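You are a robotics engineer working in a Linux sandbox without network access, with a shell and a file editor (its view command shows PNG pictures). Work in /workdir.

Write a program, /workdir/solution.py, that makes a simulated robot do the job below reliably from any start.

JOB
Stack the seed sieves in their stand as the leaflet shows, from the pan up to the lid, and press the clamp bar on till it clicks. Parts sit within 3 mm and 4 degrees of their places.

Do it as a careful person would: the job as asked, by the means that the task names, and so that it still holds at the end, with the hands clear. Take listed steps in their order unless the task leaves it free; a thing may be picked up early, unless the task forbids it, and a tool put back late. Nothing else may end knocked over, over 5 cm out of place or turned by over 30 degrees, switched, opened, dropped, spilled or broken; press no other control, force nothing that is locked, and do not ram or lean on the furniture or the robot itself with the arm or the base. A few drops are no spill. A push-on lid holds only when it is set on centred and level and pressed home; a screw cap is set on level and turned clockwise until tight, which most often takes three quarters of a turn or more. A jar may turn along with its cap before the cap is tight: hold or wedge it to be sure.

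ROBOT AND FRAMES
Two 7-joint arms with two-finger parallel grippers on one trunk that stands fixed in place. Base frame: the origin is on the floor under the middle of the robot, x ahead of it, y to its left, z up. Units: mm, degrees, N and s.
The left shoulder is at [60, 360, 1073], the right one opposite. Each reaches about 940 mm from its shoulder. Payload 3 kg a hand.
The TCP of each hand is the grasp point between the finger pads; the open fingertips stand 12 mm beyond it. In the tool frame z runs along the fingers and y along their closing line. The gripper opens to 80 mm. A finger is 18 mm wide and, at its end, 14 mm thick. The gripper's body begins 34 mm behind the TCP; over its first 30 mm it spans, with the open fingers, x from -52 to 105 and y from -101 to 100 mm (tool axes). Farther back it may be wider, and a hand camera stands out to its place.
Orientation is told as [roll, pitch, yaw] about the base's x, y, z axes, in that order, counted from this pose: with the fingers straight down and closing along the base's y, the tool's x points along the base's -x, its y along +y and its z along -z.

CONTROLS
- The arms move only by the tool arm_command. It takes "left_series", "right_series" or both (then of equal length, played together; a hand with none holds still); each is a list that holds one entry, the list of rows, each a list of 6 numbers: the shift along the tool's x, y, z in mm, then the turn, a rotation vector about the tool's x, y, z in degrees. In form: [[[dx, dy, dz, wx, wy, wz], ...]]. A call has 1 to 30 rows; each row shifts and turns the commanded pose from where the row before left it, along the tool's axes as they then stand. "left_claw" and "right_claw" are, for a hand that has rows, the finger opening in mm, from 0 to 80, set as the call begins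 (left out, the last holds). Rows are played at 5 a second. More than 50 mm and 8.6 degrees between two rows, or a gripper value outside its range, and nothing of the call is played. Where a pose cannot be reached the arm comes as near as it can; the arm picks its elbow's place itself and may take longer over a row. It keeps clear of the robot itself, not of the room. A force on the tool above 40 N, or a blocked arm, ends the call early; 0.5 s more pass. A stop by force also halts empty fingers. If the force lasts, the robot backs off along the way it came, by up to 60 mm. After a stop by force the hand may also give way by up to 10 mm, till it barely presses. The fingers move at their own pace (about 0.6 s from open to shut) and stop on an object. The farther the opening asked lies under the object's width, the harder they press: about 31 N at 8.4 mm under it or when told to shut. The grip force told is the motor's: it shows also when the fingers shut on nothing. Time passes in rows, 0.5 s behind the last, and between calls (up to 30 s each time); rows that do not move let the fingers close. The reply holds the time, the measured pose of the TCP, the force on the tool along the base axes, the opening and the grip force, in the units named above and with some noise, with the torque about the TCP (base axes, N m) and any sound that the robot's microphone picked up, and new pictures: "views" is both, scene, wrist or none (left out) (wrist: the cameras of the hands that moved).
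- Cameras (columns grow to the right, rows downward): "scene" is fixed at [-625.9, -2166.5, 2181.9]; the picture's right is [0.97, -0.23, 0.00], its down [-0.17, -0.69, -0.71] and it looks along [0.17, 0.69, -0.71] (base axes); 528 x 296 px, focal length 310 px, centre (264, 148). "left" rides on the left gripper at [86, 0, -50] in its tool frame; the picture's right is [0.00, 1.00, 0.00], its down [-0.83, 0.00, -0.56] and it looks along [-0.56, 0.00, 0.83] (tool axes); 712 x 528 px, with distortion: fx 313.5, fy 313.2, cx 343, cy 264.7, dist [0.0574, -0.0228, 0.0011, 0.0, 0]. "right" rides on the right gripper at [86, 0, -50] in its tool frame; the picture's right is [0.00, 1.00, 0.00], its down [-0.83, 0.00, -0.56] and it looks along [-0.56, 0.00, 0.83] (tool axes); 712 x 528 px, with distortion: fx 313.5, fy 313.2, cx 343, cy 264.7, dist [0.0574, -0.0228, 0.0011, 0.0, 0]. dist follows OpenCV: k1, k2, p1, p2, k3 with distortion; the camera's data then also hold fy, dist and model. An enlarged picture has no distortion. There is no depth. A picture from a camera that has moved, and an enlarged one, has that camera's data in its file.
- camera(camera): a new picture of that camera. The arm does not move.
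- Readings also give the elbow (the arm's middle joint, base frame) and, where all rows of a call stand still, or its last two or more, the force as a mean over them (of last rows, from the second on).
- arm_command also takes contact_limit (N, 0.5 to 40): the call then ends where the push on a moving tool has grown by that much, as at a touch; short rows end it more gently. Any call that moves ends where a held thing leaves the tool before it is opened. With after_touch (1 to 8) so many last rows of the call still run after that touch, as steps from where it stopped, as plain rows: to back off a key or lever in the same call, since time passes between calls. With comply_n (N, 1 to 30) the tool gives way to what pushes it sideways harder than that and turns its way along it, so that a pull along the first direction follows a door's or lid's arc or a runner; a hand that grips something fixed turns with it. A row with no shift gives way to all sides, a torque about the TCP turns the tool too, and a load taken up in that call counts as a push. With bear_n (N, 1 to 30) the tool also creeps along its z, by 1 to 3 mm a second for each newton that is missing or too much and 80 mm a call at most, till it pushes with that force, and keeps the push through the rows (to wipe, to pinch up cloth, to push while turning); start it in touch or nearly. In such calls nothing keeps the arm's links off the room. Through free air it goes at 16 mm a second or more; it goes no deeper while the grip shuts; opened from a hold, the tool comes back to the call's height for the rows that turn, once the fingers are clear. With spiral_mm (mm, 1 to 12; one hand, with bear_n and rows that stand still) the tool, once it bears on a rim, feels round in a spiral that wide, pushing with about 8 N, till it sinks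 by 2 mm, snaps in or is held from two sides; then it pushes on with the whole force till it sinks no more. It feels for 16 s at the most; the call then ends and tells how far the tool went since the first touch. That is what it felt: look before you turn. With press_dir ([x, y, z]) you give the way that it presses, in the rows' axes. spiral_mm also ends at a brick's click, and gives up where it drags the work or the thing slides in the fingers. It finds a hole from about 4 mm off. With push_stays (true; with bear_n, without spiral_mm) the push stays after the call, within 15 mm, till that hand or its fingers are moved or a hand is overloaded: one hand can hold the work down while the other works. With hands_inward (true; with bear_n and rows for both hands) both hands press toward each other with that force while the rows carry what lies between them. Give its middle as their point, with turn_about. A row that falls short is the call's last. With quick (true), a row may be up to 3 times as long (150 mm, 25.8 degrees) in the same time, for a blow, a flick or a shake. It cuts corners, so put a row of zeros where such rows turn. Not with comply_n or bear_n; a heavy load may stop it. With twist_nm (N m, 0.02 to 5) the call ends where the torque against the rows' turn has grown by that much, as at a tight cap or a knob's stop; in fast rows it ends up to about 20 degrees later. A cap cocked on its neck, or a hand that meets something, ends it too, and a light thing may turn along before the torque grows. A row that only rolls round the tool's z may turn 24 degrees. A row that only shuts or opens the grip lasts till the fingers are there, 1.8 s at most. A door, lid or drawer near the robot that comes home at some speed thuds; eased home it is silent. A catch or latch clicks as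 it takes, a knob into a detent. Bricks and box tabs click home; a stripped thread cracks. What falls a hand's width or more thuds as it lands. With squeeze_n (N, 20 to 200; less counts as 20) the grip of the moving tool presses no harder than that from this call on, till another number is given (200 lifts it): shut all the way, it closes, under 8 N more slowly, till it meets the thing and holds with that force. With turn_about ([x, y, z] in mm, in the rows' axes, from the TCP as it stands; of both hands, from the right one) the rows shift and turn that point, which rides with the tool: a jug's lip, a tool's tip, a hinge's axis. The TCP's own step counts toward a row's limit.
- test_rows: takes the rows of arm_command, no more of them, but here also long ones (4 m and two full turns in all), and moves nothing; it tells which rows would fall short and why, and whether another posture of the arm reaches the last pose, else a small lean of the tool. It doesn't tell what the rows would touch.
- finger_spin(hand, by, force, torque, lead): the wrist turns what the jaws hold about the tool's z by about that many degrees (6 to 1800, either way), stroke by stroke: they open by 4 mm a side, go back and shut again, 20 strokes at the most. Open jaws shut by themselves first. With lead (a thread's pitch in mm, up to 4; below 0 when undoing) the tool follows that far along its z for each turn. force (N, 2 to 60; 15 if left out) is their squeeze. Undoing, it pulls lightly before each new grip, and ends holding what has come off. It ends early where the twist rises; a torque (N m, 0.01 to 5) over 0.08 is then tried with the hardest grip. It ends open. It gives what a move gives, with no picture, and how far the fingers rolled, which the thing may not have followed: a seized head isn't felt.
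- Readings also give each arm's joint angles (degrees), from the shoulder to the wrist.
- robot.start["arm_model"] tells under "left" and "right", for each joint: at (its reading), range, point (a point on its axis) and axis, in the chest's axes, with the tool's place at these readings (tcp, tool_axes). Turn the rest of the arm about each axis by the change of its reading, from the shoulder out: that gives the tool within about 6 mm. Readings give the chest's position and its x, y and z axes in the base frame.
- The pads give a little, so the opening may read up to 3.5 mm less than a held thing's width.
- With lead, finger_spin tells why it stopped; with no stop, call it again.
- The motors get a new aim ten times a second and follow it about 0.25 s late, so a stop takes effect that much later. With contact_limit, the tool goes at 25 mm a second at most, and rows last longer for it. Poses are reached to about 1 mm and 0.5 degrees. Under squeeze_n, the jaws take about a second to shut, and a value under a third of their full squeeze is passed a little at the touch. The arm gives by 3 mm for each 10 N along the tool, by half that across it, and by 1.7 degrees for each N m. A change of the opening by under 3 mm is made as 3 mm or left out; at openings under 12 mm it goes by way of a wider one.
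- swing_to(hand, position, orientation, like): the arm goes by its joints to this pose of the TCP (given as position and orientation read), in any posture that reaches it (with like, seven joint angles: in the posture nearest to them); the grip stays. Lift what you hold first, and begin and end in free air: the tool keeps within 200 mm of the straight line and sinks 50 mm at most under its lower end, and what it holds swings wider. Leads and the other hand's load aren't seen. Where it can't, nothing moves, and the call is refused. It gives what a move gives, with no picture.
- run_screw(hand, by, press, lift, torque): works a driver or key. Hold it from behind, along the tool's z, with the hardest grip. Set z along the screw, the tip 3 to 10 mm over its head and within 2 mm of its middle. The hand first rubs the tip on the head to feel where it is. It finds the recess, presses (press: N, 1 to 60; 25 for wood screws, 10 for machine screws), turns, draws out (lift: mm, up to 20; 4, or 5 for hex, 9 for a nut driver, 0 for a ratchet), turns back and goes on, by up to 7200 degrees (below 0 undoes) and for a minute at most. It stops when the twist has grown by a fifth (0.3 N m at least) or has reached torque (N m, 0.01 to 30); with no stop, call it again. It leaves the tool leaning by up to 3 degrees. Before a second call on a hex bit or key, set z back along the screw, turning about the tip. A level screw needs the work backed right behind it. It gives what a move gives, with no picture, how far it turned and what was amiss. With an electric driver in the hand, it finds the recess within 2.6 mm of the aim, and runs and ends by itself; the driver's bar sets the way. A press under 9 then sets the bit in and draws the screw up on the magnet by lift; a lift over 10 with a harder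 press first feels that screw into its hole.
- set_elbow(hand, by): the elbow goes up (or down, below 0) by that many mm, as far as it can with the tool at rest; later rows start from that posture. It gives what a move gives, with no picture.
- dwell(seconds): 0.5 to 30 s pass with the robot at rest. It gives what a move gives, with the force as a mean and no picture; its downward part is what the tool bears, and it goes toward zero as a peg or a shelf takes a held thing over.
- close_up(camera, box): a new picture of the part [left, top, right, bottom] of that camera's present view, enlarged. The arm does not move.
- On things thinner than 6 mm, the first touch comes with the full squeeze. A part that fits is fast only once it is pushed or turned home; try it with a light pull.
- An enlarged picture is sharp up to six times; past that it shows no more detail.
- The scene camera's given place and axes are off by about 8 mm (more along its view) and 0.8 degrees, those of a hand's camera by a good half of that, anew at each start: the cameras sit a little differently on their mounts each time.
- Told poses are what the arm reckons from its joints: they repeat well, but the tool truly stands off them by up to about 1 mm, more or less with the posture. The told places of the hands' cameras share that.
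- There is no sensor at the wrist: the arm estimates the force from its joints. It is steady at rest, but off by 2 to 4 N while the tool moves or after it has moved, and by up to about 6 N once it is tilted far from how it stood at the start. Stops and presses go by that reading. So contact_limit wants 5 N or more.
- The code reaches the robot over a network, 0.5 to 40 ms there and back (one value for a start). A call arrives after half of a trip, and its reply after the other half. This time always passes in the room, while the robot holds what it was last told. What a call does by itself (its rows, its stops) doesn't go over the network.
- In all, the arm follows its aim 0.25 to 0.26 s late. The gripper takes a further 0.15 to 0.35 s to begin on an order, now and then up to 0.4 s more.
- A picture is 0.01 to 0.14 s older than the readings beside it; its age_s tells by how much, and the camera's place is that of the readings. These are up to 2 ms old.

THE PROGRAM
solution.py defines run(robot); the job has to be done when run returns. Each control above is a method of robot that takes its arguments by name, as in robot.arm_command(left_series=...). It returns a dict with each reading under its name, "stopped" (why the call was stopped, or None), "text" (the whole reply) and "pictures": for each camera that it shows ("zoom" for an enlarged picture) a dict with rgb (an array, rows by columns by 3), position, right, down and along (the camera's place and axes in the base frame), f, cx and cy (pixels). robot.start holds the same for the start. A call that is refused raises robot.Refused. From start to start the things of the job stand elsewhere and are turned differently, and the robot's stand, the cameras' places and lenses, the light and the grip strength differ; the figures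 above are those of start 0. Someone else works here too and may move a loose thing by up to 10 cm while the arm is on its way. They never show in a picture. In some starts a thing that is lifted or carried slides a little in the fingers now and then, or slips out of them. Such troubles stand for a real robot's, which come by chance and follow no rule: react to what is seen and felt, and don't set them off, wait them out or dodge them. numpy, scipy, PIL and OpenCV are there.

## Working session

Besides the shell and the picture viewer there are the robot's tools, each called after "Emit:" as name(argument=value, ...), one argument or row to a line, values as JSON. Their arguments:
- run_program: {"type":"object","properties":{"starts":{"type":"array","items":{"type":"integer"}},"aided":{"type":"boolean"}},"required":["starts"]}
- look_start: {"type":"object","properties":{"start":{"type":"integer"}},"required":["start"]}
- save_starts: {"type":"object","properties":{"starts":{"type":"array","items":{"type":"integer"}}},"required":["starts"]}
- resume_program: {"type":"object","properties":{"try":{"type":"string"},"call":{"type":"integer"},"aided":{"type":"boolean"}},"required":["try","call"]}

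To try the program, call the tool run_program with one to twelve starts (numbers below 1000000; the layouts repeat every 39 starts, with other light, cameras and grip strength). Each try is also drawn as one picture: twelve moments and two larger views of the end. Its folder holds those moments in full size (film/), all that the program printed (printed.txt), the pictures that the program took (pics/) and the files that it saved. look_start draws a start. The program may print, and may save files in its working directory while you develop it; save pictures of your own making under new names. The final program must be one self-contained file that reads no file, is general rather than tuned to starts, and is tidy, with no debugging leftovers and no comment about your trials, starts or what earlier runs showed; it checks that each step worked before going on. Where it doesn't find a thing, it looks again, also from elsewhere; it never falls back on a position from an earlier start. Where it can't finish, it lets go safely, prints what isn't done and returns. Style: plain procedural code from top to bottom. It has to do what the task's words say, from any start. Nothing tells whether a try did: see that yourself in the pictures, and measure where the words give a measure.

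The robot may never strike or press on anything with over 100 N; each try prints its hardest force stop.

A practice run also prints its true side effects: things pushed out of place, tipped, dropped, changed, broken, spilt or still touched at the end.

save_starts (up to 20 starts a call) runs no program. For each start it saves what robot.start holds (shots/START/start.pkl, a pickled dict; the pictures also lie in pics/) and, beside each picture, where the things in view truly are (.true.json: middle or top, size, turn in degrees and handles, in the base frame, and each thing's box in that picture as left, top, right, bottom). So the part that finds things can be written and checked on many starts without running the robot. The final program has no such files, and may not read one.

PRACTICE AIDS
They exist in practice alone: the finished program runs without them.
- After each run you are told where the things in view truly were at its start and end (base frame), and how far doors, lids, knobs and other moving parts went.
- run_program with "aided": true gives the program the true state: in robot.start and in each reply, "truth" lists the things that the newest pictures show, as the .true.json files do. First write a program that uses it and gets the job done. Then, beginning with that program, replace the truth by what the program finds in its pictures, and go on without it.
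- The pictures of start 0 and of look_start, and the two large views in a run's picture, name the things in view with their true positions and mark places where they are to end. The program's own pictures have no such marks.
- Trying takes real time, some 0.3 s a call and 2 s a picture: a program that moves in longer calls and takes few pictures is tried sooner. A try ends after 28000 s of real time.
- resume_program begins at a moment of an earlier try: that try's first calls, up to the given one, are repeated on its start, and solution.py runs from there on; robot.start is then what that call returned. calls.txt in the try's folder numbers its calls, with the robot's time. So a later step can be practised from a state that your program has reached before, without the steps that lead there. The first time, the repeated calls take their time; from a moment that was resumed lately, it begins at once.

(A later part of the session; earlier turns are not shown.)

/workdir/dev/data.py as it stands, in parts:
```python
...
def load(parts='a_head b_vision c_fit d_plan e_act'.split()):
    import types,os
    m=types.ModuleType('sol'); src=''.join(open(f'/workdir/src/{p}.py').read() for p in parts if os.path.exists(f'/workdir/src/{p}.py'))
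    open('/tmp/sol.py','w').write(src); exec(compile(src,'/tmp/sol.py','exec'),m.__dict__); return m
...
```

```bash
cd /workdir && cat src/d_plan.py dev/t_plan.py dev/data.py dev/base.py
```

```text
# ---------------------------------------------------------------- planning

def shoulder(hand):
    return np.array([60.0, 360.0 * SIDE[hand], 1073.0])


def wrist_turn(hand, position, yaw):
    """How far the last joint stands from the middle of its range."""
    return wrap(yaw - bearing(position - shoulder(hand)) + 45 * SIDE[hand])


def seat_of(job, name):
    """Where the middle of a part's underside belongs."""
    height = 167.0 if name == "bar" else BASE[2] + PITCH * STACK.index(name)
    return job["places"]["stand"]["centre"] + UP * height


def obstacles(job, but=None):
    """Points on everything that stands on the table."""
    def block(size, z, step):
        x, y = np.meshgrid(*[np.linspace(-side / 2, side / 2, int(side / step) + 2) for side in size[:2]])
        return np.column_stack([x.ravel(), y.ravel(), np.full(x.size, z)])

    ring, cloud = heading(np.arange(0.0, 360.0, 15.0)), [np.zeros((1, 3))]
    for name, place in job["places"].items():
        if name == "stand":
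            points = [block(BASE, BASE[2], 10)] + [ring[::3] * (6 if z < 170 else 4) + [x, 0, z]
                                                   for x in (POST_OFFSET, -POST_OFFSET) for z in np.arange(POST_HEIGHT, 20, -16)]
        elif name == "leaflet":
            points = [block((LEAFLET[0] + 16, 0), z, 15) + [0, side * (8 + LEAFLET[1] / 2 * (1 - z / LEAFLET[2])), 0]
                      for side in (1, -1) for z in np.linspace(0, LEAFLET[2], 16)]
        elif name == "bar":
            points = [block(BAR, BAR[2], 10)]
        else:
            points = [ring * RADIUS + UP * 9, ring * 10 + UP * HEIGHT] if name == "lid" else [ring * RADIUS + UP * HEIGHT]
        if name != but:
            cloud.append(place["centre"] + np.concatenate(points) @ turned(UP * (place["yaw"] or 0)).T)
    return np.unique(np.concatenate(cloud), axis=0)


def arm_links(hand, position, axes):
    """Wrist and forearm with the elbow up, as rods (start, end, radius), and how far the arm is from its limits."""
    root, knuckle = shoulder(hand), position - WRIST_BACK * axes[:, 2]
    forward = unit(knuckle - root)
    for _ in range(5):
        wrist = knuckle - WRIST_OFFSET * unit(forward - axes[:, 2] * (forward @ axes[:, 2]))
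        span = np.linalg.norm(wrist - root)
        along = (wrist - root) / span
        bend = np.arccos(min(1.0, (FOREARM ** 2 + span ** 2 - UPPER_ARM ** 2) / (2 * FOREARM * span))) + ELBOW_KINK
        forward = along * np.cos(bend) - unit(UP - along * along[2]) * np.sin(bend)
    left = np.cross(axes[:, 2], wrist - knuckle) / WRIST_OFFSET
    rods = [(knuckle, wrist, 51), (wrist - 10 * left, wrist + 80 * left, 50), (wrist, wrist - 384 * forward, 54),
            (wrist + 80 * left, wrist + 20 * left - 220 * forward, 48)]
    straight = np.degrees(np.arccos(forward @ axes[:, 2]))
    return rods, min(UPPER_ARM + FOREARM - span, span - 300, straight - 15)


def room(hand, position, yaw, pitch, opening, cloud):
    """The clearance of hand and forearm in a pose; below 0 if the arm cannot take that pose."""
    axes = tool_axes(yaw, pitch)
    rods, spare = arm_links(hand, position, axes)
    spare = min(spare, 150 - abs(wrist_turn(hand, position, yaw)))
    if spare < 0:
        return spare - 100
    least = min(50.0, LEAST_ROOM + spare)
    local = (cloud[np.linalg.norm(cloud - position, axis=1) < 240] - position) @ axes
    for middle, half, rounding in HAND + finger_boxes(opening):
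        out = np.maximum(np.abs(local - middle) - half, 0)
        flat = np.maximum(np.hypot(out[:, 0], out[:, 1]) - rounding, 0)
        least = np.min(np.hypot(flat, out[:, 2]), initial=least)
    tall = cloud[cloud[:, 2] > rods[0][1][2] - 130]
    for start, end, radius in rods:
        line = end - start
        nearest = start + np.clip((tall - start) @ line / (line @ line), 0, 1)[:, None] * line
        least = np.min(np.linalg.norm(tall - nearest, axis=1) - radius, initial=least)
    return least


def grip_point(name, centre, yaw, pitch):
    """A leaning hand grips a little higher and, to reach farther, short of a round part's middle."""
    short = 0.0 if name in ("lid", "bar") else min(8.0, pitch / 5)
    return centre + UP * (GRIPS[name][0] + min(pitch, 35) / 10) + heading(yaw) * short


def grip_room(name, hand, centre, yaw, pitch, cloud):
    return min(AMPLE_ROOM, room(hand, grip_point(name, centre, yaw, pitch), yaw, pitch, GRIPS[name][2], cloud))


def ways_in(job, name):
    """The most upright ways for a hand to bring a part to its seat: (room, hand, yaw, pitch).

    A sieve is held so that the hand's camera sees its label.
    """
    stand = job["places"]["stand"]
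    yaws = stand["yaw"] + np.arange(0.0, 360.0, 180.0 if name == "bar" else 3.0)
    if name in SIEVES:
        yaws = yaws[np.abs(wrap(yaws + 180 - stand["yaw"] - job["front"])) < 62]
    cloud = obstacles(job, but=name)
    for pitch in (0.0, 10.0, 20.0, 30.0):
        ways = [(grip_room(name, hand, seat_of(job, name), yaw, pitch, cloud), hand, yaw, pitch)
                for hand in SIDE for yaw in yaws]
        ways = [way for way in ways if way[0] >= LEAST_ROOM]
        if ways:
            return ways
    return []


def direct_plan(job, name, place, ways, cloud, least):
    """The roomiest way to take a part from a place straight to its seat, or None."""
    plans = []
    for hand, pitch in {(way[1], way[3]) for way in ways}:
        own = sorted((way for way in ways if way[1] == hand), reverse=True)
        if name in SIEVES:
            turn = place["label"] - job["places"]["stand"]["yaw"] - job["front"]
            pairs = [(way, way[2] + turn) for way in own]
        else:
            yaws = place["yaw"] + np.array([0.0, 180.0]) if name == "bar" else np.arange(0.0, 360.0, 10.0)
            pairs = [(min(own, key=lambda way: abs(wrap(way[2] - yaw)) / 90 - way[0]), yaw) for yaw in yaws]
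        for way, yaw in pairs:
            free = grip_room(name, hand, place["centre"], yaw, pitch, cloud)
            merit = min(free, way[0]) + (free + way[0]) / 10 + (hand == job["hand"]) - abs(wrap(way[2] - yaw)) / 400
            if free >= least:
                plans.append({"merit": merit, "hand": hand, "pitch": pitch, "take": yaw, "put": way[2], "spot": None})
    return max(plans, key=lambda plan: plan["merit"], default=None)


def open_spots(job, name, cloud):
    """Spots of bare table with room for a part, the most open first."""
    free = cv2.distanceTransform((job["bare"] > 0.6).astype(np.uint8), cv2.DIST_L2, 5)[::10, ::10].ravel() * CELL
    spots = np.column_stack([GRID[::10, ::10].reshape(-1, 2), np.full(len(free), TABLE)])
    spots, free = spots[free > 40], free[free > 40]
    gap = np.array([np.hypot(*(cloud - spot)[:, :2].T).min() for spot in spots])
    reach = np.max([np.hypot(*(spots - shoulder(hand))[:, :2].T) for hand in SIDE], axis=0)
    order = np.argsort(np.maximum(reach, 700) / 5 - np.minimum(gap, 120) - np.minimum(free, 60))
    return [spots[k] for k in order if min(gap[k], free[k] + 10) > (90 if name == "bar" else 50)]


def moved_place(place, centre, turn):
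    moved = {"centre": centre.copy(), "yaw": None if place["yaw"] is None else place["yaw"] + turn}
    if "label" in place:
        moved.update(label=place["label"] + turn, marks=np.roll(place["marks"], round(turn)) / 4)
    return moved


def staging_plan(job, name, place, ways, cloud, least):
    """A way to move a part to an open spot from which it can go straight to its seat, or None."""
    yaws = place["yaw"] + np.array([0.0, 180.0]) if name == "bar" else np.arange(0.0, 360.0, 6.0)
    takes = [(grip_room(name, hand, place["centre"], yaw, pitch, cloud), hand, yaw, pitch)
             for hand in SIDE for pitch in np.arange(0.0, 46.0, 5.0) for yaw in yaws]
    takes = [way for way in takes if way[0] >= least]
    if not takes:
        return None
    _, hand, take, pitch = max(takes, key=lambda way: way[0] - way[3] / 6 + (way[1] == job["hand"]) / 2
                               + np.cos(np.radians(way[2] - bearing(shoulder(way[1]) - place["centre"]))) / 4)
    plans, ways = [], sorted(ways, reverse=True)[:12]
    for spot in open_spots(job, name, cloud)[:150]:
        for turn in np.arange(-160.0, 161.0, 20.0) if pitch < 12 else np.arange(-40.0, 41.0, 20.0):
            free = grip_room(name, hand, spot, take + turn, pitch, cloud)
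            after = free > 9 and direct_plan(job, name, moved_place(place, spot, turn), ways, cloud, 9)
            if after:
                merit = after["merit"] + free / 3 - abs(turn) / 100 - len(plans) / 20
                plans.append({"merit": merit, "hand": hand, "pitch": pitch, "take": take, "put": take + turn, "spot": spot})
        if len(plans) > 12:
            break
    return max(plans, key=lambda plan: plan["merit"], default=None)


def shove_plan(job, place, ways, cloud, least, shoves=1):
    """A push with the fingertips that slides the bar to where the hand can straddle it, or None."""
    table = cv2.morphologyEx((job["bare"] > 0.6).astype(np.uint8), cv2.MORPH_CLOSE, np.ones((31, 31), np.uint8))
    inland = cv2.distanceTransform(table, cv2.DIST_L2, 5) * CELL
    low = cloud[cloud[:, 2] < TABLE + 30]

    def leeway(centre):
        out = np.abs((low - centre) @ turned(UP * place["yaw"]))[:, :2] - np.array(BAR[:2]) / 2
        column, row = ((centre[:2] - GRID[0, 0]) / CELL).astype(int)
        return min(out.max(1).min(), inland[row, column] - 35)

    plans, stops = [], []
    for quarter in range(4):
        way = heading(place["yaw"] + 90.0 * quarter)
        opening, back = (50.0, BAR[1] / 2 + 16) if quarter % 2 else (0.0, BAR[0] / 2 + 22)
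        start = place["centre"] + UP * 16 - way * back
        pushers = [(AMPLE_ROOM, hand, place["yaw"] + side, pitch) for hand in SIDE for side in (90, -90) for pitch in (0.0, 14.0, -14.0)]
        for distance in np.arange(0.0, 250.0, 12.0):
            end, centre = start + way * (distance + 7 * (distance > 0)), place["centre"] + way * distance
            pushers = [(min(free, room(hand, end, yaw, pitch, opening, cloud)), hand, yaw, pitch) for free, hand, yaw, pitch in pushers]
            pushers = [pusher for pusher in pushers if pusher[0] >= least]
            if not pushers or leeway(centre) < min(5, leeway(place["centre"])):
                break
            free, hand, yaw, pitch = max(pushers, key=lambda pusher: pusher[0] - abs(pusher[3]) / 7 + (pusher[1] == job["hand"]) / 2)
            after = direct_plan(job, "bar", moved_place(place, centre, 0), ways, cloud, least)
            plan = {"merit": free - abs(pitch) / 7 - distance / 25, "hand": hand, "take": yaw, "pitch": pitch,
                    "opening": opening, "start": start, "end": end, "spot": centre}
            if after and distance > 0:
                plans.append(dict(plan, merit=plan["merit"] + after["merit"]))
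            elif distance > 0 and distance % 24 == 0:
                stops.append(plan)
    if not plans and shoves > 1:
        for plan in sorted(stops, key=lambda plan: -plan["merit"]):
            if shove_plan(job, moved_place(place, plan["spot"], 0), ways, cloud, least, shoves - 1):
                return plan
    return max(plans, key=lambda plan: plan["merit"], default=None)


def plan_for(job, name):
    """The next move for a part, with a wide margin if there is a way, else with a narrow one."""
    place, ways, cloud = job["places"][name], ways_in(job, name), obstacles(job, but=name)
    for least in (2 * LEAST_ROOM, LEAST_ROOM, 1.0) if ways else ():
        plan = (direct_plan(job, name, place, ways, cloud, least)
                or name == "bar" and shove_plan(job, place, ways, cloud, least, 2)
                or staging_plan(job, name, place, ways, cloud, least))
        if plan:
            return plan
    return None

import sys,time; sys.path.insert(0,'/workdir/dev')
from data import *
from layouts import things
S=load(); np.set_printoptions(precision=0,suppress=True,linewidth=200)
tot=0
for s in map(int,sys.argv[1:]) if sys.argv[1:] else range(39):
    T=layout(s); t0=time.time()
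    for front in (90,):
        P={k:dict(centre=np.array(t['centre'][:2]+[740.]),yaw=t['yaw'] if k in('bar','stand','leaflet') else None) for k,t in T.items()}
        for k in S.SIEVES:
            if k in P: P[k].update(label=T[k]['yaw']-90,marks=np.zeros(360))
        xy=np.array([p['centre'][:2] for k,p in P.items() if k!='leaflet']); lo,hi=xy.min(0)-20,xy.max(0)+20
        job=dict(places=P,front=front,hand='right',bare=((S.GRID>lo)&(S.GRID<hi)).all(-1)*1.)
        if 'leaflet' in P:
            d=(S.GRID-P['leaflet']['centre'][:2])@S.turned(S.UP*P['leaflet']['yaw'])[:2,:2]; job['bare'][(abs(d)<[210,97]).all(-1)]=0
        o=[]
        for n in S.PARTS:
            if n not in P: o.append(n+'?'); continue
            r=n[:3]
            for k in range(3):
                p=S.plan_for(job,n)
                if p is None: r+=' NONE'; break
                if 'end' in p:
                    r+=f" shove {p['hand'][0]} p{p['pitch']:.0f} o{p['opening']:.0f} d{np.linalg.norm(p['end']-p['start']):.0f} m{p['merit']:.0f}"; P[n]=S.moved_place(P[n],p['spot'],0); continue
                job['hand']=p['hand']; fr=S.grip_room(n,p['hand'],P[n]['centre'],p['take'],p['pitch'],S.obstacles(job,n))
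                r+=f" {p['hand'][0]}{fr:.0f}"+(f"p{p['pitch']:.0f}" if p['pitch'] else '')
                if p['spot'] is None: r+=f"/{S.grip_room(n,p['hand'],S.seat_of(job,n),p['put'],p['pitch'],S.obstacles(job,n)):.0f}"; break
                P[n]=S.moved_place(P[n],p['spot'],p['put']-p['take']); tot+=1
            P[n]=dict(centre=S.seat_of(job,n),yaw=P['stand']['yaw'] if n=='bar' else None); o.append(r)
        print(s,'|'.join(o),round(time.time()-t0))
print(tot)
import pickle,glob,sys,numpy as np,cv2,importlib.util
from scipy.spatial.transform import Rotation as Rot
NAMES={'seed pan':'pan','sieve lid':'lid','clamp bar':'bar','sieve stand':'stand','leaflet':'leaflet',**{c+' sieve':c for c in 'blue green yellow orange red'.split()}}
def load(parts='a_head b_vision c_fit d_plan e_act'.split()):
    import types,os
    m=types.ModuleType('sol'); src=''.join(open(f'/workdir/src/{p}.py').read() for p in parts if os.path.exists(f'/workdir/src/{p}.py'))
    open('/tmp/sol.py','w').write(src); exec(compile(src,'/tmp/sol.py','exec'),m.__dict__); return m
def reading(l,w=80):
    h=l['hand']; p,R=l['pose']
    return {'pictures':{h:l['pic']},h+'_position':p,h+'_orientation':Rot.from_matrix(R@np.diag([-1.,1,-1])).as_euler('xyz',degrees=True),h+'_gripper_width':w}
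def truth(L):
    T={}
    for l in L:
        for t in l['truth'] or []:
            if t['name'] in NAMES: T.setdefault(NAMES[t['name']],t)
    return T
SURVEYS=sorted(glob.glob('/workdir/runs/009_start*/log.pkl'))
def overlay(S,view,name,centre,axes,size=300,im=None,crop=True):
    eye=(S.camera_pose(view)[0]-centre)@axes; E=S.outline(name,eye)
    px,n,off,st,seen=S.find_edges(view,E,centre,axes,3)
    c=(px.min(0)+px.max(0))/2; r=(px.max(0)-px.min(0)).max()*.62+4; s=size/2/r
    rgb=view['picture']['rgb'][...,::-1].astype('f'); 
    M=np.array([[s,0,size/2-s*c[0]],[0,s,size/2-s*c[1]]]); im=cv2.warpAffine(rgb,M,(size,size),flags=cv2.INTER_CUBIC)
    im=(255*np.clip(im/max(np.percentile(im,97),1),0,1)**.7).astype('u1')
    for p,o,t,f in zip(px,off,st,seen):
        q=(p-c)*s+size/2
        if np.abs(q).max()<1e4: cv2.circle(im,(int(q[0]*16),int(q[1]*16)),16,(128,128,128) if not f else (0,255,0) if t>.5 and abs(o)<1.5 else (0,0,255),-1,cv2.LINE_AA,4)
    return im
def sheet(tiles,cols,f='view/m.png'):
    tiles=list(tiles)
    while len(tiles)%cols: tiles.append(np.zeros_like(tiles[0]))
    cv2.imwrite(f,np.vstack([np.hstack(tiles[i:i+cols]) for i in range(0,len(tiles),cols)]))
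from layouts import things
def layout(s):
    T={NAMES[k]:t for k,t in things(s).items() if k in NAMES}
    for f in glob.glob('runs/00[789]_start*/log.pkl'):
        if int(f.split('start')[1].split('/')[0])%39==s:
            for k,t in truth(pickle.load(open(f,'rb'))).items(): T.setdefault(k,t)
    return T
import numpy as np, cv2, pickle
from scipy.spatial.transform import Rotation as Rot
R0=np.diag([-1.,1,-1])
CAM_P=np.array([86.2,0,-50]); 
CAM_R=np.array([[0,1,0],[-.827,0,-.562],[-.562,0,.827]])
S={'aim':{},'log':[]}
def ori(rpy): return Rot.from_euler('xyz',rpy,degrees=True).as_matrix()@R0
def pose(h): return np.array(S['r'][h+'_position'],float), ori(S['r'][h+'_orientation'])
def rows_to(p0,Ra,p1,Rb,step=40,turn=8):
    rv=Rot.from_matrix(Ra.T@Rb).as_rotvec(degrees=True)
    n=max(1,int(np.ceil(max(np.linalg.norm(p1-p0)/step,np.linalg.norm(rv)/turn))))
    rows=[];R=Ra
    for i in range(n):
        rows.append([*(R.T@(p1-p0)/n),*(rv/n)]); R=R@Rot.from_rotvec(rv/n,degrees=True).as_matrix()
    return [[float(v) for v in r] for r in rows]
def extra(r): return ' '.join(l for l in r['text'].split('\n') if not l.startswith(('stopped in','left_','right_','chest','clock','right joints','left joints')))
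def go(robot,h,p,R,step=40,claw=None,**k):
    p=np.array(p,float)
    rows=rows_to(*S['aim'].get(h,pose(h)),p,R,step)
    if claw is not None: k[h+'_claw']=claw
    for i in range(0,len(rows),30):
        S['r']=r=robot.arm_command(**{h+'_series':[rows[i:i+30]]},**k)
    q,Q=pose(h)
    S['aim'][h]=(p,R)
    if r['stopped'] or 'bear_n' in k: S['aim'][h]=(q,R)
    print('go',np.round(p,1),'err',np.round(q-p,1),round(np.degrees(Rot.from_matrix(Q.T@R).magnitude()),2),(r['stopped'] or '')[:70],'F',r[h+'_ft_force'],'w',r[h+'_gripper_width'],r[h+'_grasp_force'],'t',r['clock'],extra(r))
    return r
def claw(robot,h,w,n=4,**k):
    S['r']=r=robot.arm_command(**{h+'_series':[[[0]*6]*n],h+'_claw':w},**k)
    print('claw',w,r[h+'_position'],(r['stopped'] or '')[:70],'F',r[h+'_ft_force'],'w',r[h+'_gripper_width'],r[h+'_grasp_force'],'t',r['clock'],extra(r))
def box_of(pic,P,rad):
    d=np.array(P)-pic['position']; z=d@pic['along']
    u=pic['cx']+pic['f']*(d@pic['right'])/z; v=pic['cy']+pic['f']*(d@pic['down'])/z; r=rad*pic['f']/z
    return [int(max(0,u-r*1.35)),int(max(0,v-r)),int(min(712,u+r*1.35)),int(min(528,v+r))]
def look_from(C,T,yaw):
    C=np.array(C,float);T=np.array(T,float)
    a=(T-C)/np.linalg.norm(T-C); r=np.array([-np.sin(np.radians(yaw)),np.cos(np.radians(yaw)),0]); r-=a*(r@a); r/=np.linalg.norm(r)
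    R=np.array([r,np.cross(a,r),a]).T@CAM_R
    R=Rot.from_matrix(R).as_matrix()
    return C-R@CAM_P,R
def snap(robot,h,tag,box=None):
    r=robot.camera(camera=h) if box is None else robot.close_up(camera=h,box=box)
    pc=r['pictures'][h if box is None else 'zoom']
    S['log'].append(dict(tag=tag,hand=h,pose=pose(h),pic=pc,truth=r.get('truth'))); pickle.dump(S['log'],open('log.pkl','wb'))
    if r.get('truth'): S['T']={**S.get('T',{}),**{t['name']:t for t in r['truth']}}
    return pc
```

View /workdir/start0/pics/000_scene.png

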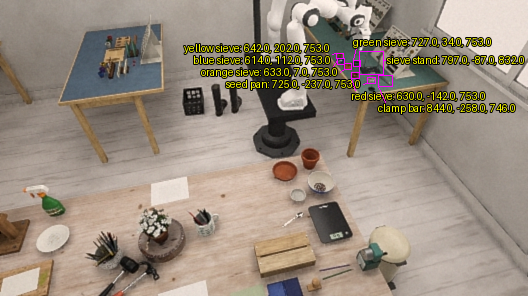

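```bash
cd /workdir && ls view runs/00[2-8]* runs/002_start1/pics; cat solution.py; cat runs/006_start0/printed.txt | cut -c1-260 | head -70
```

```text
runs/002_start1:
pics

runs/002_start1/pics:
000_left.json
000_left.png
000_right.json
000_right.png
000_scene.json
000_scene.png

runs/004_start0:
calls.txt
film
film.png
pics
printed.txt
solution.py

runs/005_start0:
calls.txt
film
film.png
hand.pkl
pics
printed.txt
solution.py

runs/006_start0:
calls.txt
film
film.png
pics
printed.txt
solution.py

runs/007_start1:
calls.txt
film
film.png
log.pkl
pics
printed.txt
solution.py

runs/008_start15:
calls.txt
film
film.png
log.pkl
pics
printed.txt
solution.py

view:
a.png
layouts0.png
layouts1.png
m.png
m1.png
m2.png
m3.png
import numpy as np, cv2, pickle
from scipy.spatial.transform import Rotation as Rot
R0=np.diag([-1.,1,-1])
CAM_P=np.array([86.2,0,-50]); 
CAM_R=np.array([[0,1,0],[-.827,0,-.562],[-.562,0,.827]])
S={'aim':{},'log':[]}
def ori(rpy): return Rot.from_euler('xyz',rpy,degrees=True).as_matrix()@R0
def pose(h): return np.array(S['r'][h+'_position'],float), ori(S['r'][h+'_orientation'])
def rows_to(p0,Ra,p1,Rb,step=40,turn=8):
    rv=Rot.from_matrix(Ra.T@Rb).as_rotvec(degrees=True)
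    n=max(1,int(np.ceil(max(np.linalg.norm(p1-p0)/step,np.linalg.norm(rv)/turn))))
    rows=[];R=Ra
    for i in range(n):
        rows.append([*(R.T@(p1-p0)/n),*(rv/n)]); R=R@Rot.from_rotvec(rv/n,degrees=True).as_matrix()
    return [[float(v) for v in r] for r in rows]
def extra(r): return ' '.join(l for l in r['text'].split('\n') if not l.startswith(('stopped in','left_','right_','chest','clock','right joints','left joints')))
def go(robot,h,p,R,step=40,claw=None,**k):
    p=np.array(p,float)
    rows=rows_to(*S['aim'].get(h,pose(h)),p,R,step)
    if claw is not None: k[h+'_claw']=claw
    for i in range(0,len(rows),30):
        S['r']=r=robot.arm_command(**{h+'_series':[rows[i:i+30]]},**k)
    q,Q=pose(h)
    S['aim'][h]=(p,R)
    if r['stopped'] or 'bear_n' in k: S['aim'][h]=(q,R)
    print('go',np.round(p,1),'err',np.round(q-p,1),round(np.degrees(Rot.from_matrix(Q.T@R).magnitude()),2),(r['stopped'] or '')[:70],'F',r[h+'_ft_force'],'w',r[h+'_gripper_width'],r[h+'_grasp_force'],'t',r['clock'],extra(r))
    return r
def claw(robot,h,w,n=4,**k):
    S['r']=r=robot.arm_command(**{h+'_series':[[[0]*6]*n],h+'_claw':w},**k)
    print('claw',w,r[h+'_position'],(r['stopped'] or '')[:70],'F',r[h+'_ft_force'],'w',r[h+'_gripper_width'],r[h+'_grasp_force'],'t',r['clock'],extra(r))
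def box_of(pic,P,rad):
    d=np.array(P)-pic['position']; z=d@pic['along']
    u=pic['cx']+pic['f']*(d@pic['right'])/z; v=pic['cy']+pic['f']*(d@pic['down'])/z; r=rad*pic['f']/z
    return [int(max(0,u-r*1.35)),int(max(0,v-r)),int(min(712,u+r*1.35)),int(min(528,v+r))]
def look_from(C,T,yaw):
    C=np.array(C,float);T=np.array(T,float)
    a=(T-C)/np.linalg.norm(T-C); r=np.array([-np.sin(np.radians(yaw)),np.cos(np.radians(yaw)),0]); r-=a*(r@a); r/=np.linalg.norm(r)
    R=np.array([r,np.cross(a,r),a]).T@CAM_R
    R=Rot.from_matrix(R).as_matrix()
    return C-R@CAM_P,R
def snap(robot,h,tag,box=None):
    r=robot.camera(camera=h) if box is None else robot.close_up(camera=h,box=box)
    pc=r['pictures'][h if box is None else 'zoom']
    S['log'].append(dict(tag=tag,hand=h,pose=pose(h),pic=pc,truth=r.get('truth'))); pickle.dump(S['log'],open('log.pkl','wb'))
    if r.get('truth'): S['T']={**S.get('T',{}),**{t['name']:t for t in r['truth']}}
    return pc
def yp(yaw,pitch): return (Rot.from_euler('z',yaw,degrees=True)*Rot.from_euler('y',pitch,degrees=True)).as_matrix()@R0
def run(robot):
    S['r']=robot.start
    for h in ('left','right'):
        S['log'].append(dict(tag='start',hand=h,pose=pose(h),pic=robot.start['pictures'][h],truth=robot.start['truth']))
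    for h,s in (('left',1),('right',-1)):
        go(robot,h,pose(h)[0]*[1,1,0]+[0,0,1130],ori([0,0,0]),step=50)
    go(robot,'right',[330,-400,1150],yp(0,0),step=50)
    for h,s in (('left',1),('right',-1)):
        for p,yaw,pitch in (([420,100*s,1130],-10*s,22),([600,170*s,1100],-100*s,12),([740,80*s,1090],-190*s,22)):
            go(robot,h,p,yp(yaw,pitch),step=50); print(S['r'][h+'_joint angles']); snap(robot,h,'survey')
        if h=='left': go(robot,h,[330,400*s,1150],yp(-90*s,0),step=50)
go left [ 450  400 1150] err [-0.5  0.1  0.1] 0.28 None F [-0.1, 2.3, -1.4] w 80.0 t 2.2 q [-0.6, -30.5, -4.4, 137.0, -2.2, 73.3, -3.9]
go right [ 600 -300 1000] err [-1.   0.1  0.2] 0.22 None F [1.0, -0.1, 2.1] w 80.0 t 3.5 q [4.6, 3.8, 1.8, 124.9, -0.5, 51.3, -23.4]
dwell 4.5 [598.9, -299.9, 1000.2] [-0.4, 0.0, 30.1] [1.6, -1.0, 2.2]
dwell 5.5 [598.9, -299.9, 1000.2] [-0.4, 0.0, 30.1] [1.5, -0.9, 2.1]
zero 6.2 [598.9, -299.9, 1000.2] [-0.4, 0.0, 30.1] [1.6, -1.1, 2.1]
zero 7.0 [598.9, -299.9, 1000.2] [-0.4, 0.0, 30.1] [1.6, -1.0, 2.3]
zero 7.7 [598.9, -299.9, 1000.2] [-0.4, 0.0, 30.1] [1.5, -0.8, 2.0]
x0.2 8.4 [598.9, -299.9, 1000.2] [-0.4, 0.0, 30.1] [1.6, -0.8, 2.0]
x0.2 9.1 [598.9, -299.9, 1000.2] [-0.4, 0.0, 30.1] [1.7, -0.8, 1.9]
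x0.2 9.8 [598.9, -299.9, 1000.2] [-0.4, 0.0, 30.1] [1.7, -0.7, 2.0]
x0.5 10.5 [598.9, -299.9, 1000.2] [-0.4, 0.0, 30.1] [1.7, -0.8, 2.2]
x0.5 11.2 [598.0, -300.9, 1000.3] [-0.4, 0.0, 30.1] [1.6, -0.7, 1.0]
x-0.2 12.0 [598.0, -300.9, 1000.4] [-0.3, 0.0, 30.1] [1.6, -0.8, 1.0]
x-0.2 12.7 [599.1, -300.1, 1000.0] [-0.3, 0.0, 30.1] [1.0, -1.3, 1.0]
x-0.5 13.4 [598.8, -300.5, 1000.2] [-0.4, 0.0, 30.1] [0.6, -1.5, 0.8]
x-0.5 14.1 [600.1, -299.7, 1000.5] [-0.4, 0.0, 30.1] [0.8, -1.2, 1.0]
x-0.2 14.8 [600.0, -299.8, 1000.4] [-0.4, 0.0, 30.1] [0.8, -1.1, 1.0]
wy0.2 15.6 [600.2, -299.8, 1000.6] [0.0, 0.3, 30.1] [0.7, -0.9, 1.5]
wy0.2 16.3 [600.1, -299.8, 1000.4] [0.0, 0.3, 30.1] [0.6, -0.9, 1.4]
wy0.2 17.0 [600.1, -299.8, 1000.4] [0.0, 0.3, 30.1] [0.7, -1.0, 1.3]
wy-0.2 17.7 [600.1, -299.8, 1000.4] [0.0, 0.3, 30.1] [0.6, -1.1, 1.3]
wy-0.2 18.4 [600.1, -299.8, 1000.4] [0.0, 0.3, 30.1] [0.6, -1.0, 1.7]
wy-0.2 19.1 [600.1, -299.8, 1000.4] [0.0, 0.3, 30.1] [0.8, -1.0, 1.5]
wz0.3 19.8 [599.9, -299.8, 1000.2] [-0.3, 0.0, 29.5] [0.5, -0.2, 0.7]
wz0.3 20.6 [600.0, -299.8, 1000.5] [-0.3, 0.0, 29.6] [0.4, -0.7, 0.8]
wz0.3 21.3 [600.0, -299.8, 1000.5] [-0.3, 0.0, 29.1] [0.0, -0.1, 0.1]
wz-0.3 22.0 [600.0, -299.8, 1000.5] [-0.3, 0.0, 29.1] [-0.2, -0.1, 0.2]
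wz-0.3 22.7 [600.0, -299.8, 1000.5] [-0.3, 0.0, 29.6] [0.0, 0.1, 0.2]
wz-0.3 23.4 [600.0, -299.8, 1000.4] [-0.3, 0.0, 30.1] [-0.7, -0.3, -0.1]
z40 24.3 [599.7, -299.6, 920.6] [-0.3, 0.0, 30.1] [0.4, -0.8, 1.1]
z-40 25.2 [599.6, -299.7, 1000.7] [-0.1, 0.1, 30.1] [1.5, -0.4, 0.8]
z40 26.2 [599.8, -299.7, 921.5] [-0.1, 0.1, 30.0] [0.3, 0.5, 0.0]
z-40 27.1 [599.7, -299.8, 1000.7] [-0.1, 0.1, 30.1] [0.9, 0.5, 0.6]
clock: 27.1
left_position: [449.8, 399.7, 1150.4]
left_orientation: [0.0, 0.0, 0.0]
left_ft_force: [0.4, 0.4, -0.5]
left_ft_torque: [-0.22, -0.06, 0.01]
left_gripper_width: 80.0
left_grasp_force: 0.0
left_joint angles: [-0.6, -30.4, -4.3, 136.8, -2.3, 73.5, -3.7]
left_elbow: [-29.2, 365.1, 1387.1]
right_position: [599.7, -299.8, 1000.7]
right_orientation: [-0.1, 0.1, 30.1]
right_ft_force: [0.9, 0.5, 0.6]
right_ft_torque: [-0.06, 0.06, 0.0]
right_gripper_width: 80.0
right_grasp_force: 0.0
right_joint angles: [4.3, 3.8, 2.1, 124.8, -0.3, 51.4, -23.4]
right_elbow: [163.0, -349.1, 1383.1]
right joints allow a turn about the tool's z of: [140.0, -180.0]
chest position: [0.4, 0.0, 1073.1]
chest axes: [[1.0, 0.0, -0.0003], [0.0, 1.0, 0.0001], [0.0003, -0.0001, 1.0]] ['stopped', 'text', 'clock', 'left_position', 'left_orientation', 'left_ft_force', 'left_ft_torque', 'left_gripper_width', 'left_grasp_force', 'left_joint angles', 'left_elbow', 'rig
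go right [ 600 -300 1100] err [ 0.   0.  -0.2] 0.22 None F [2.2, -0.3, 0.2] w 80.0 t 29.2 q [3.8, -2.1, 2.4, 116.8, 0.2, 65.1, -83.8]
go right [ 600 -300 1100] err [-0.2  0.  -0.6] 0.33 None F [2.1, 0.2, 0.6] w 80.0 t 31.9 q [5.0, -1.9, 1.2, 116.6, 0.4, 65.4, -163.8]
0 790 every row is in reach ['stopped', 'text', 'every row is in reach', 'pictures']
0 798 every row is in reach ['stopped', 'text', 'every row is in reach', 'pictures']
0 805 right hand would fall short: row 1 (row 1: the arm is stretched; short by 8.0 mm and 0.0 degrees; no clear posture reaches the last pose from here; it does with the tool turned by [0.0, -30.0, 0.0] degrees about the base axes) ['stopped', 'text', 'right 
20 845 every row is in reach ['stopped', 'text', 'every row is in reach', 'pictures']
20 855 every row is in reach ['stopped', 'text', 'every row is in reach', 'pictures']
20 865 right hand would fall short: row 1 (row 1: the arm is stretched; short by 11.0 mm and 0.0 degrees; no clear posture reaches the last pose from here) ['stopped', 'text', 'right hand would fall short', 'pictures']
35 870 every row is in reach ['stopped', 'text', 'every row is in reach', 'pictures']
35 880 every row is in reach ['stopped', 'text', 'every row is in reach', 'pictures']
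35 890 right hand would fall short: row 1 (row 1: the arm is stretched; short by 8.0 mm and 1.0 degrees; no clear posture reaches the last pose from here) ['stopped', 'text', 'right hand would fall short', 'pictures']
go right [ 760 -380  960] err [ 0.4 -1.4 -0.1] 0.36 None F [1.1, -0.6, -0.4] w 80.0 t 33.9 q [-0.8, 32.9, -1.1, 88.1, 0.3, 59.1, -171.6]
go right [ 830 -380  960] err [-1.   1.4  1.3] 0.28 None F [0.0, 0.5, 0.8] w 80.0 t 34.8 q [-1.4, 48.7, -0.1, 60.9, 0.2, 70.3, -171.7]
go right [ 845 -380  960] err [ 0.8 -1.  -0.9] 0.45 None F [1.3, 1.4, 0.3] w 80.0 t 35.8 q [-1.3, 55.0, -0.2, 50.1, -0.2, 75.0, -171.6]
go right [ 855 -380  960] err [-0.4  0.3  0. ] 0.41 None F [-1.4, -1.2, 1.0] w 80.0 t 36.5 q [-1.5, 59.3, 0.0, 42.2, 0.1, 78.4, -171.1]
go right [ 865 -380  960] err [-3.7  0.4  0.7] 0.25 None F [1.4, -0.4, 1.5] w 80.0 t 37.2 q [-1.3, 67.0, -0.5, 28.3, 0.7, 84.6, -171.7]
go right [ 700 -380  960] err [ 0.   0.6 -1.1] 0.14 None F [0.5, -0.9, 1.7] w 80.0 t 39.9 q [-2.3, 22.5, 0.6, 104.9, -0.1, 52.6, -171.8]
```

```bash
cd /workdir && python3 -c "
import pickle,numpy as np
s=pickle.load(open('shots/0/start.pkl','rb'))
import pprint; pprint.pprint(s['arm_model'],width=200,compact=True)
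print(s['text'][:1500])
"; ls runs/004_start0/pics runs/005_start0/pics | head -50; cat dev/layouts.py | head -30
```

```text
{'left': {'at': [8.54, 15.4, 5.52, 106.57, -1.73, 58.1, 14.8],
          'axis': [[0.0, 0.0, -1.0], [0.1485, 0.9889, 0.0], [-0.2626, 0.0394, -0.9641], [0.2396, 0.9705, -0.0256], [-0.8209, 0.2166, 0.5284], [0.2552, 0.9669, 0.0001], [-0.0001, -0.0001, 1.0]],
          'point': [[60.0, 360.0, 0.0], [60.0, 360.0, 0.0], [143.0, 347.5, 304.7], [220.1, 327.9, 282.8], [578.1, 236.1, 150.0], [578.1, 236.1, 150.0], [663.2, 213.6, 43.0]],
          'range': [[-164.0, 164.0], [-99.0, 99.0], [-164.0, 164.0], [6.0, 174.0], [-164.0, 164.0], [-33.0, 179.0], [-209.0, 119.0]],
          'slides': [False, False, False, False, False, False, False],
          'tcp': [663.2, 213.6, -57.0],
          'tool_axes': [[-1.0, -0.0003, -0.0001], [-0.0003, 1.0, 0.0001], [0.0001, 0.0001, -1.0]]},
 'right': {'at': [5.51, -14.43, 5.56, 130.52, 1.55, 63.88, 10.29],
           'axis': [[0.0, 0.0, 1.0], [-0.096, 0.9954, 0.0], [-0.2481, -0.0239, 0.9684], [-0.189, 0.9817, -0.0242], [0.8834, 0.1593, -0.4407], [-0.1774, 0.9841, 0.0001], [-0.0005, 0.0, -1.0]],
           'point': [[60.0, -360.0, 0.0], [60.0, -360.0, 0.0], [-18.4, -367.6, 306.0], [60.0, -352.0, 326.5], [434.6, -282.2, 231.3], [434.6, -282.2, 231.3], [521.2, -266.6, 124.3]],
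           'range': [[-164.0, 164.0], [-99.0, 99.0], [-164.0, 164.0], [6.0, 174.0], [-164.0, 164.0], [-33.0, 179.0], [-209.0, 119.0]],
           'slides': [False, False, False, False, False, False, False],
           'tcp': [521.1, -266.6, 24.3],
           'tool_axes': [[-1.0, 0.0013, 0.0005], [0.0013, 1.0, 0.0], [-0.0005, 0.0, -1.0]]}}
clock: 0.0
left_position: [663.2, 213.4, 1015.9]
left_orientation: [0.0, 0.0, 0.0]
left_ft_force: [0.0, 0.0, 0.0]
left_ft_torque: [0.0, 0.0, 0.0]
left_gripper_width: 80.0
left_grasp_force: 0.0
left_joint angles: [8.5, 15.4, 5.5, 106.6, -1.7, 58.1, 14.8]
left_elbow: [220.0, 328.1, 1356.2]
right_position: [521.1, -266.7, 1097.4]
right_orientation: [0.0, 0.0, -0.1]
right_ft_force: [0.0, 0.0, 0.0]
right_ft_torque: [0.0, 0.0, 0.0]
right_gripper_width: 80.0
right_grasp_force: 0.0
right_joint angles: [5.5, -14.4, 5.6, 130.5, 1.5, 63.9, 10.3]
right_elbow: [60.1, -352.0, 1399.0]
chest position: [0.1, 0.0, 1073.1]
chest axes: [[1.0, 0.0, 0.0], [0.0, 1.0, 0.0], [0.0, 0.0, 1.0]]
runs/004_start0/pics:
000_left.json
000_left.png
000_right.json
000_right.png
000_scene.json
000_scene.png
003_right.json
003_right.png
004_zoom.json
004_zoom.png
005_zoom.json
005_zoom.png
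006_zoom.json
006_zoom.png
007_zoom.json
007_zoom.png
008_zoom.json
008_zoom.png
012_right.json
012_right.png
013_zoom.json
013_zoom.png
014_zoom.json
014_zoom.png
015_zoom.json
015_zoom.png
016_zoom.json
016_zoom.png
017_zoom.json
017_zoom.png
018_zoom.json
018_zoom.png
019_zoom.json
019_zoom.png

runs/005_start0/pics:
000_left.json
000_left.png
000_right.json
000_right.png
000_scene.json
000_scene.png
006_left.json
006_left.png
007_zoom.json
007_zoom.png
009_left.json
009_left.png
010_zoom.json
import json,pickle,numpy as np,cv2
def things(s):
    T={}
    for c in ('scene','left','right'):
        for t in json.load(open(f'shots/{s}/pics/000_{c}.true.json'))['things']:
            T.setdefault(t['name'],t)
    return T
if __name__=='__main__':
    tiles=[]
    col={'blue sieve':(255,0,0),'green sieve':(0,160,0),'yellow sieve':(0,220,220),'orange sieve':(0,140,255),'red sieve':(0,0,255),'seed pan':(150,150,150),'sieve lid':(0,0,0)}
    for s in range(40):
        T=things(s); d=pickle.load(open(f'shots/{s}/start.pkl','rb'))
        print(s,'L',d['left_position'],'R',d['right_position'],'chest',d['chest position'])
        im=np.full((330,390,3),255,np.uint8)
        P=lambda x,y:(int(195-y*.3),int(345-x*.28-0))
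        P=lambda x,y:(int(195-y*.28),int(350-x*.28))
        for k,t in T.items():
            print('    ',k,t['centre'],t['size'],t['yaw'],t['tilt'],t['foot_top_z'])
            x,y,_=t['centre']
            if k in col: cv2.circle(im,P(x,y),8,col[k],2)
            else:
                a=np.radians(t['yaw']);u=np.array([np.cos(a),np.sin(a)]);v=np.array([-u[1],u[0]])
                pts=[P(*(np.array([x,y])+i*u*t['size'][0]/2+j*v*t['size'][1]/2)) for i,j in((1,1),(1,-1),(-1,-1),(-1,1))]
                cv2.polylines(im,[np.array(pts)],True,(0,0,0),1)
                cv2.line(im,P(x,y),P(*(np.array([x,y])+u*60)),(0,0,255),1)
        for h in('left','right'):
            cv2.drawMarker(im,P(*d[h+'_position'][:2]),(255,0,255),cv2.MARKER_CROSS,10)
        for y in(360,-360): cv2.circle(im,P(60,y),4,(0,0,0),-1)
        cv2.putText(im,str(s),(5,20),0,.7,(0,0,0),2);cv2.rectangle(im,(0,0),(389,329),(0,0,0))
        tiles.append(im)
```

View /workdir/view/layouts0.png

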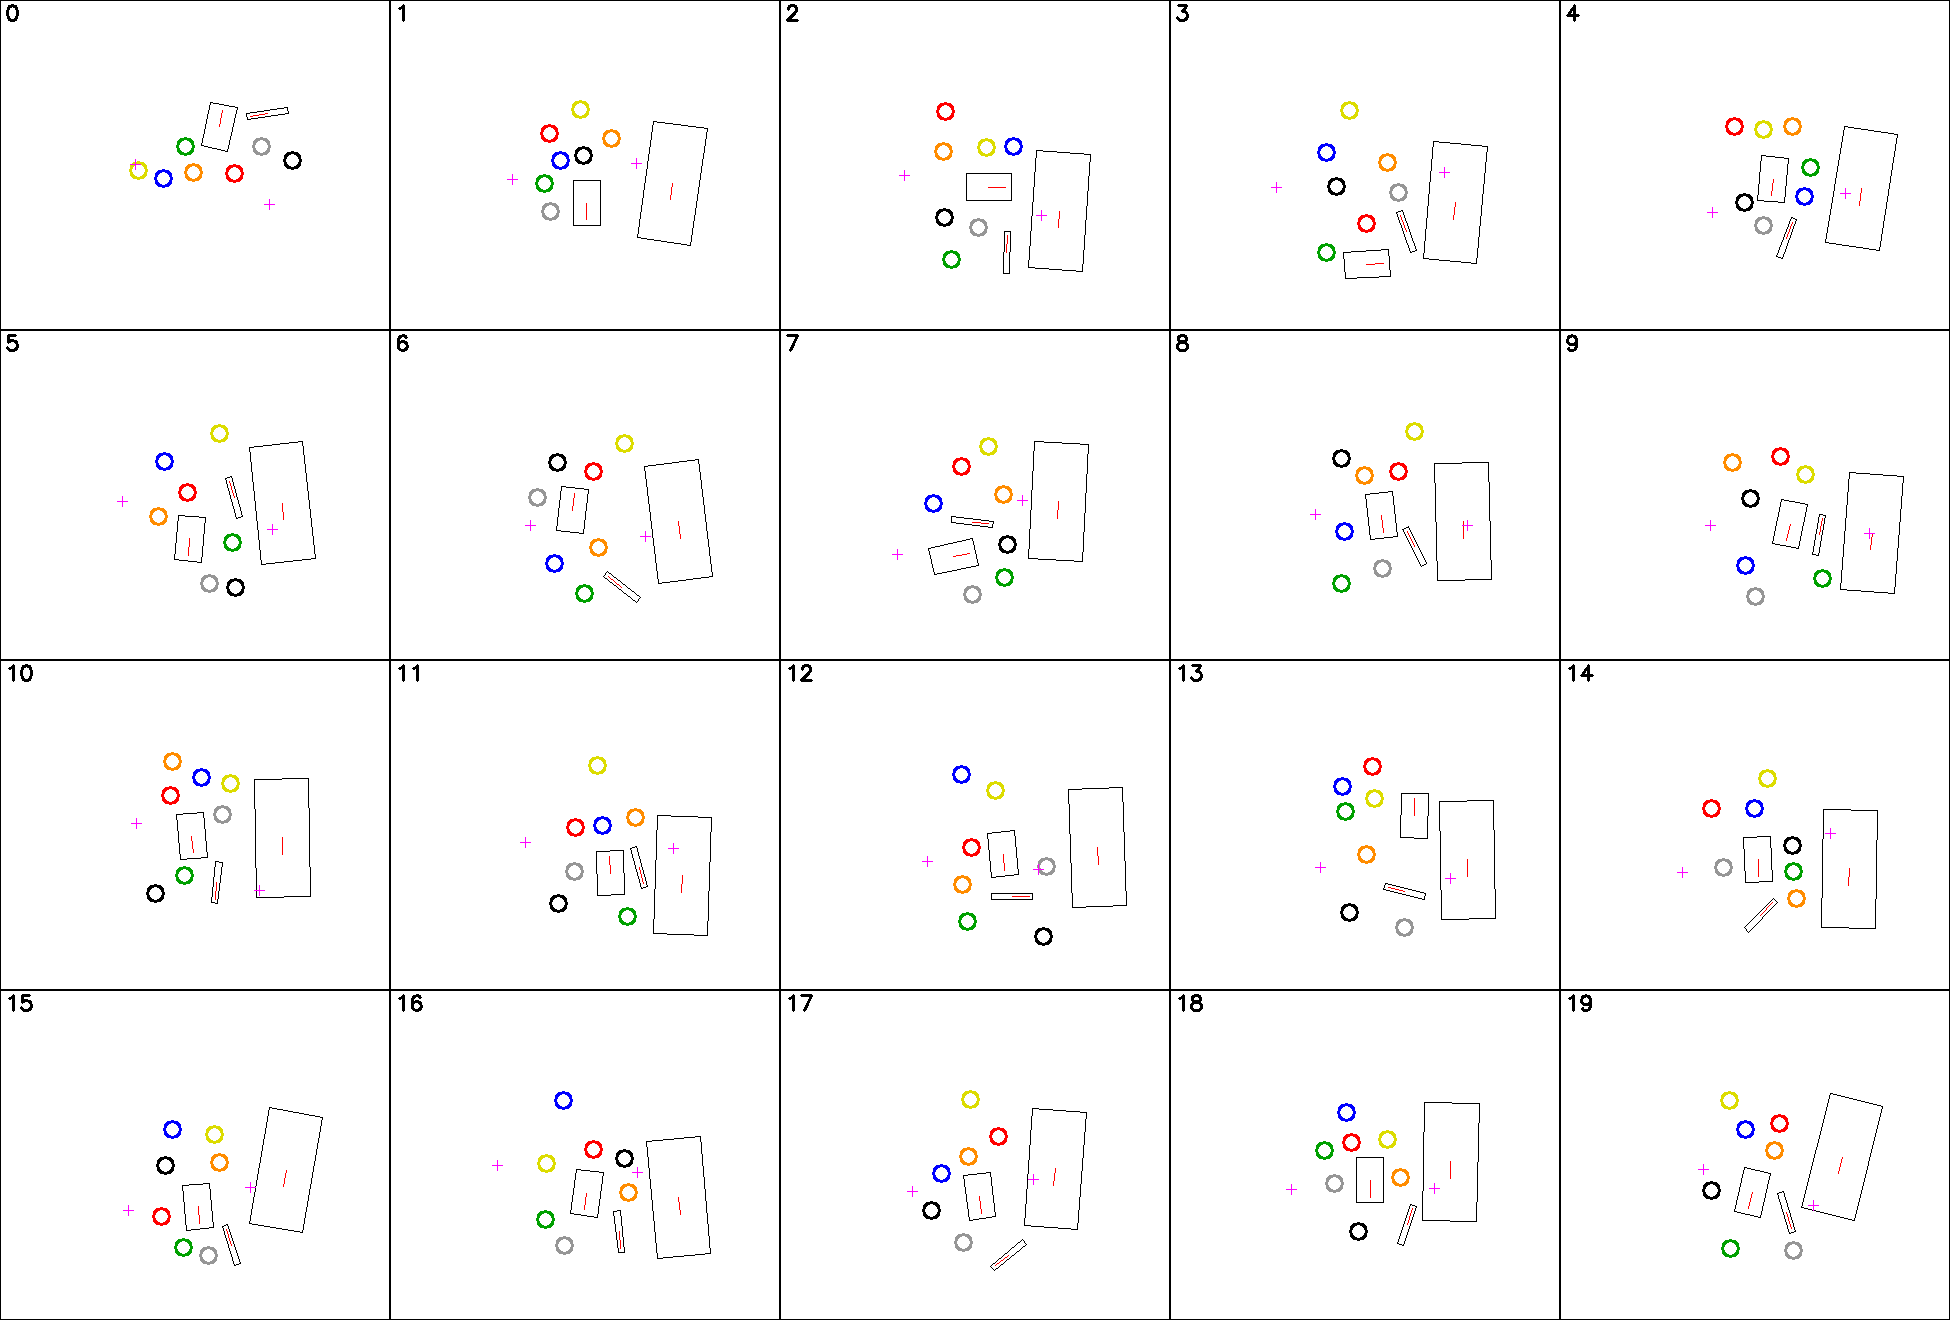

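```bash
cd /workdir && python3 dev/mont.py 2>&1 | head -5; cat dev/mont.py; python3 - <<'E'
import cv2,numpy as np
fs=['runs/004_start0/pics/004_zoom.png','runs/004_start0/pics/005_zoom.png','runs/004_start0/pics/003_right.png','runs/004_start0/pics/012_right.png']
ims=[cv2.resize(cv2.imread(f),(712,528)) for f in fs]
cv2.imwrite('view/m.png',np.vstack([np.hstack(ims[:2]),np.hstack(ims[2:])]))
E
```

```text
Traceback (most recent call last):
  File "/workdir/dev/mont.py", line 2, in <module>
    out=sys.argv[1]; cols=int(sys.argv[2]); sc=float(sys.argv[3]); fs=sys.argv[4:]
        ~~~~~~~~^^^
IndexError: list index out of range
import cv2,numpy as np,sys
out=sys.argv[1]; cols=int(sys.argv[2]); sc=float(sys.argv[3]); fs=sys.argv[4:]
ims=[cv2.imread(f) for f in fs]
H=max(i.shape[0] for i in ims);W=max(i.shape[1] for i in ims)
ims=[cv2.copyMakeBorder(i,0,H-i.shape[0],0,W-i.shape[1],0) for i in ims]
ims=[cv2.resize(i,None,fx=sc,fy=sc,interpolation=cv2.INTER_AREA if sc<1 else cv2.INTER_CUBIC) for i in ims]
for i,f in zip(ims,fs): cv2.putText(i,f[-34:],(3,12),0,.4,(0,0,255),1)
while len(ims)%cols: ims.append(np.zeros_like(ims[0]))
cv2.imwrite(out,np.vstack([np.hstack(ims[i:i+cols]) for i in range(0,len(ims),cols)]))
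```

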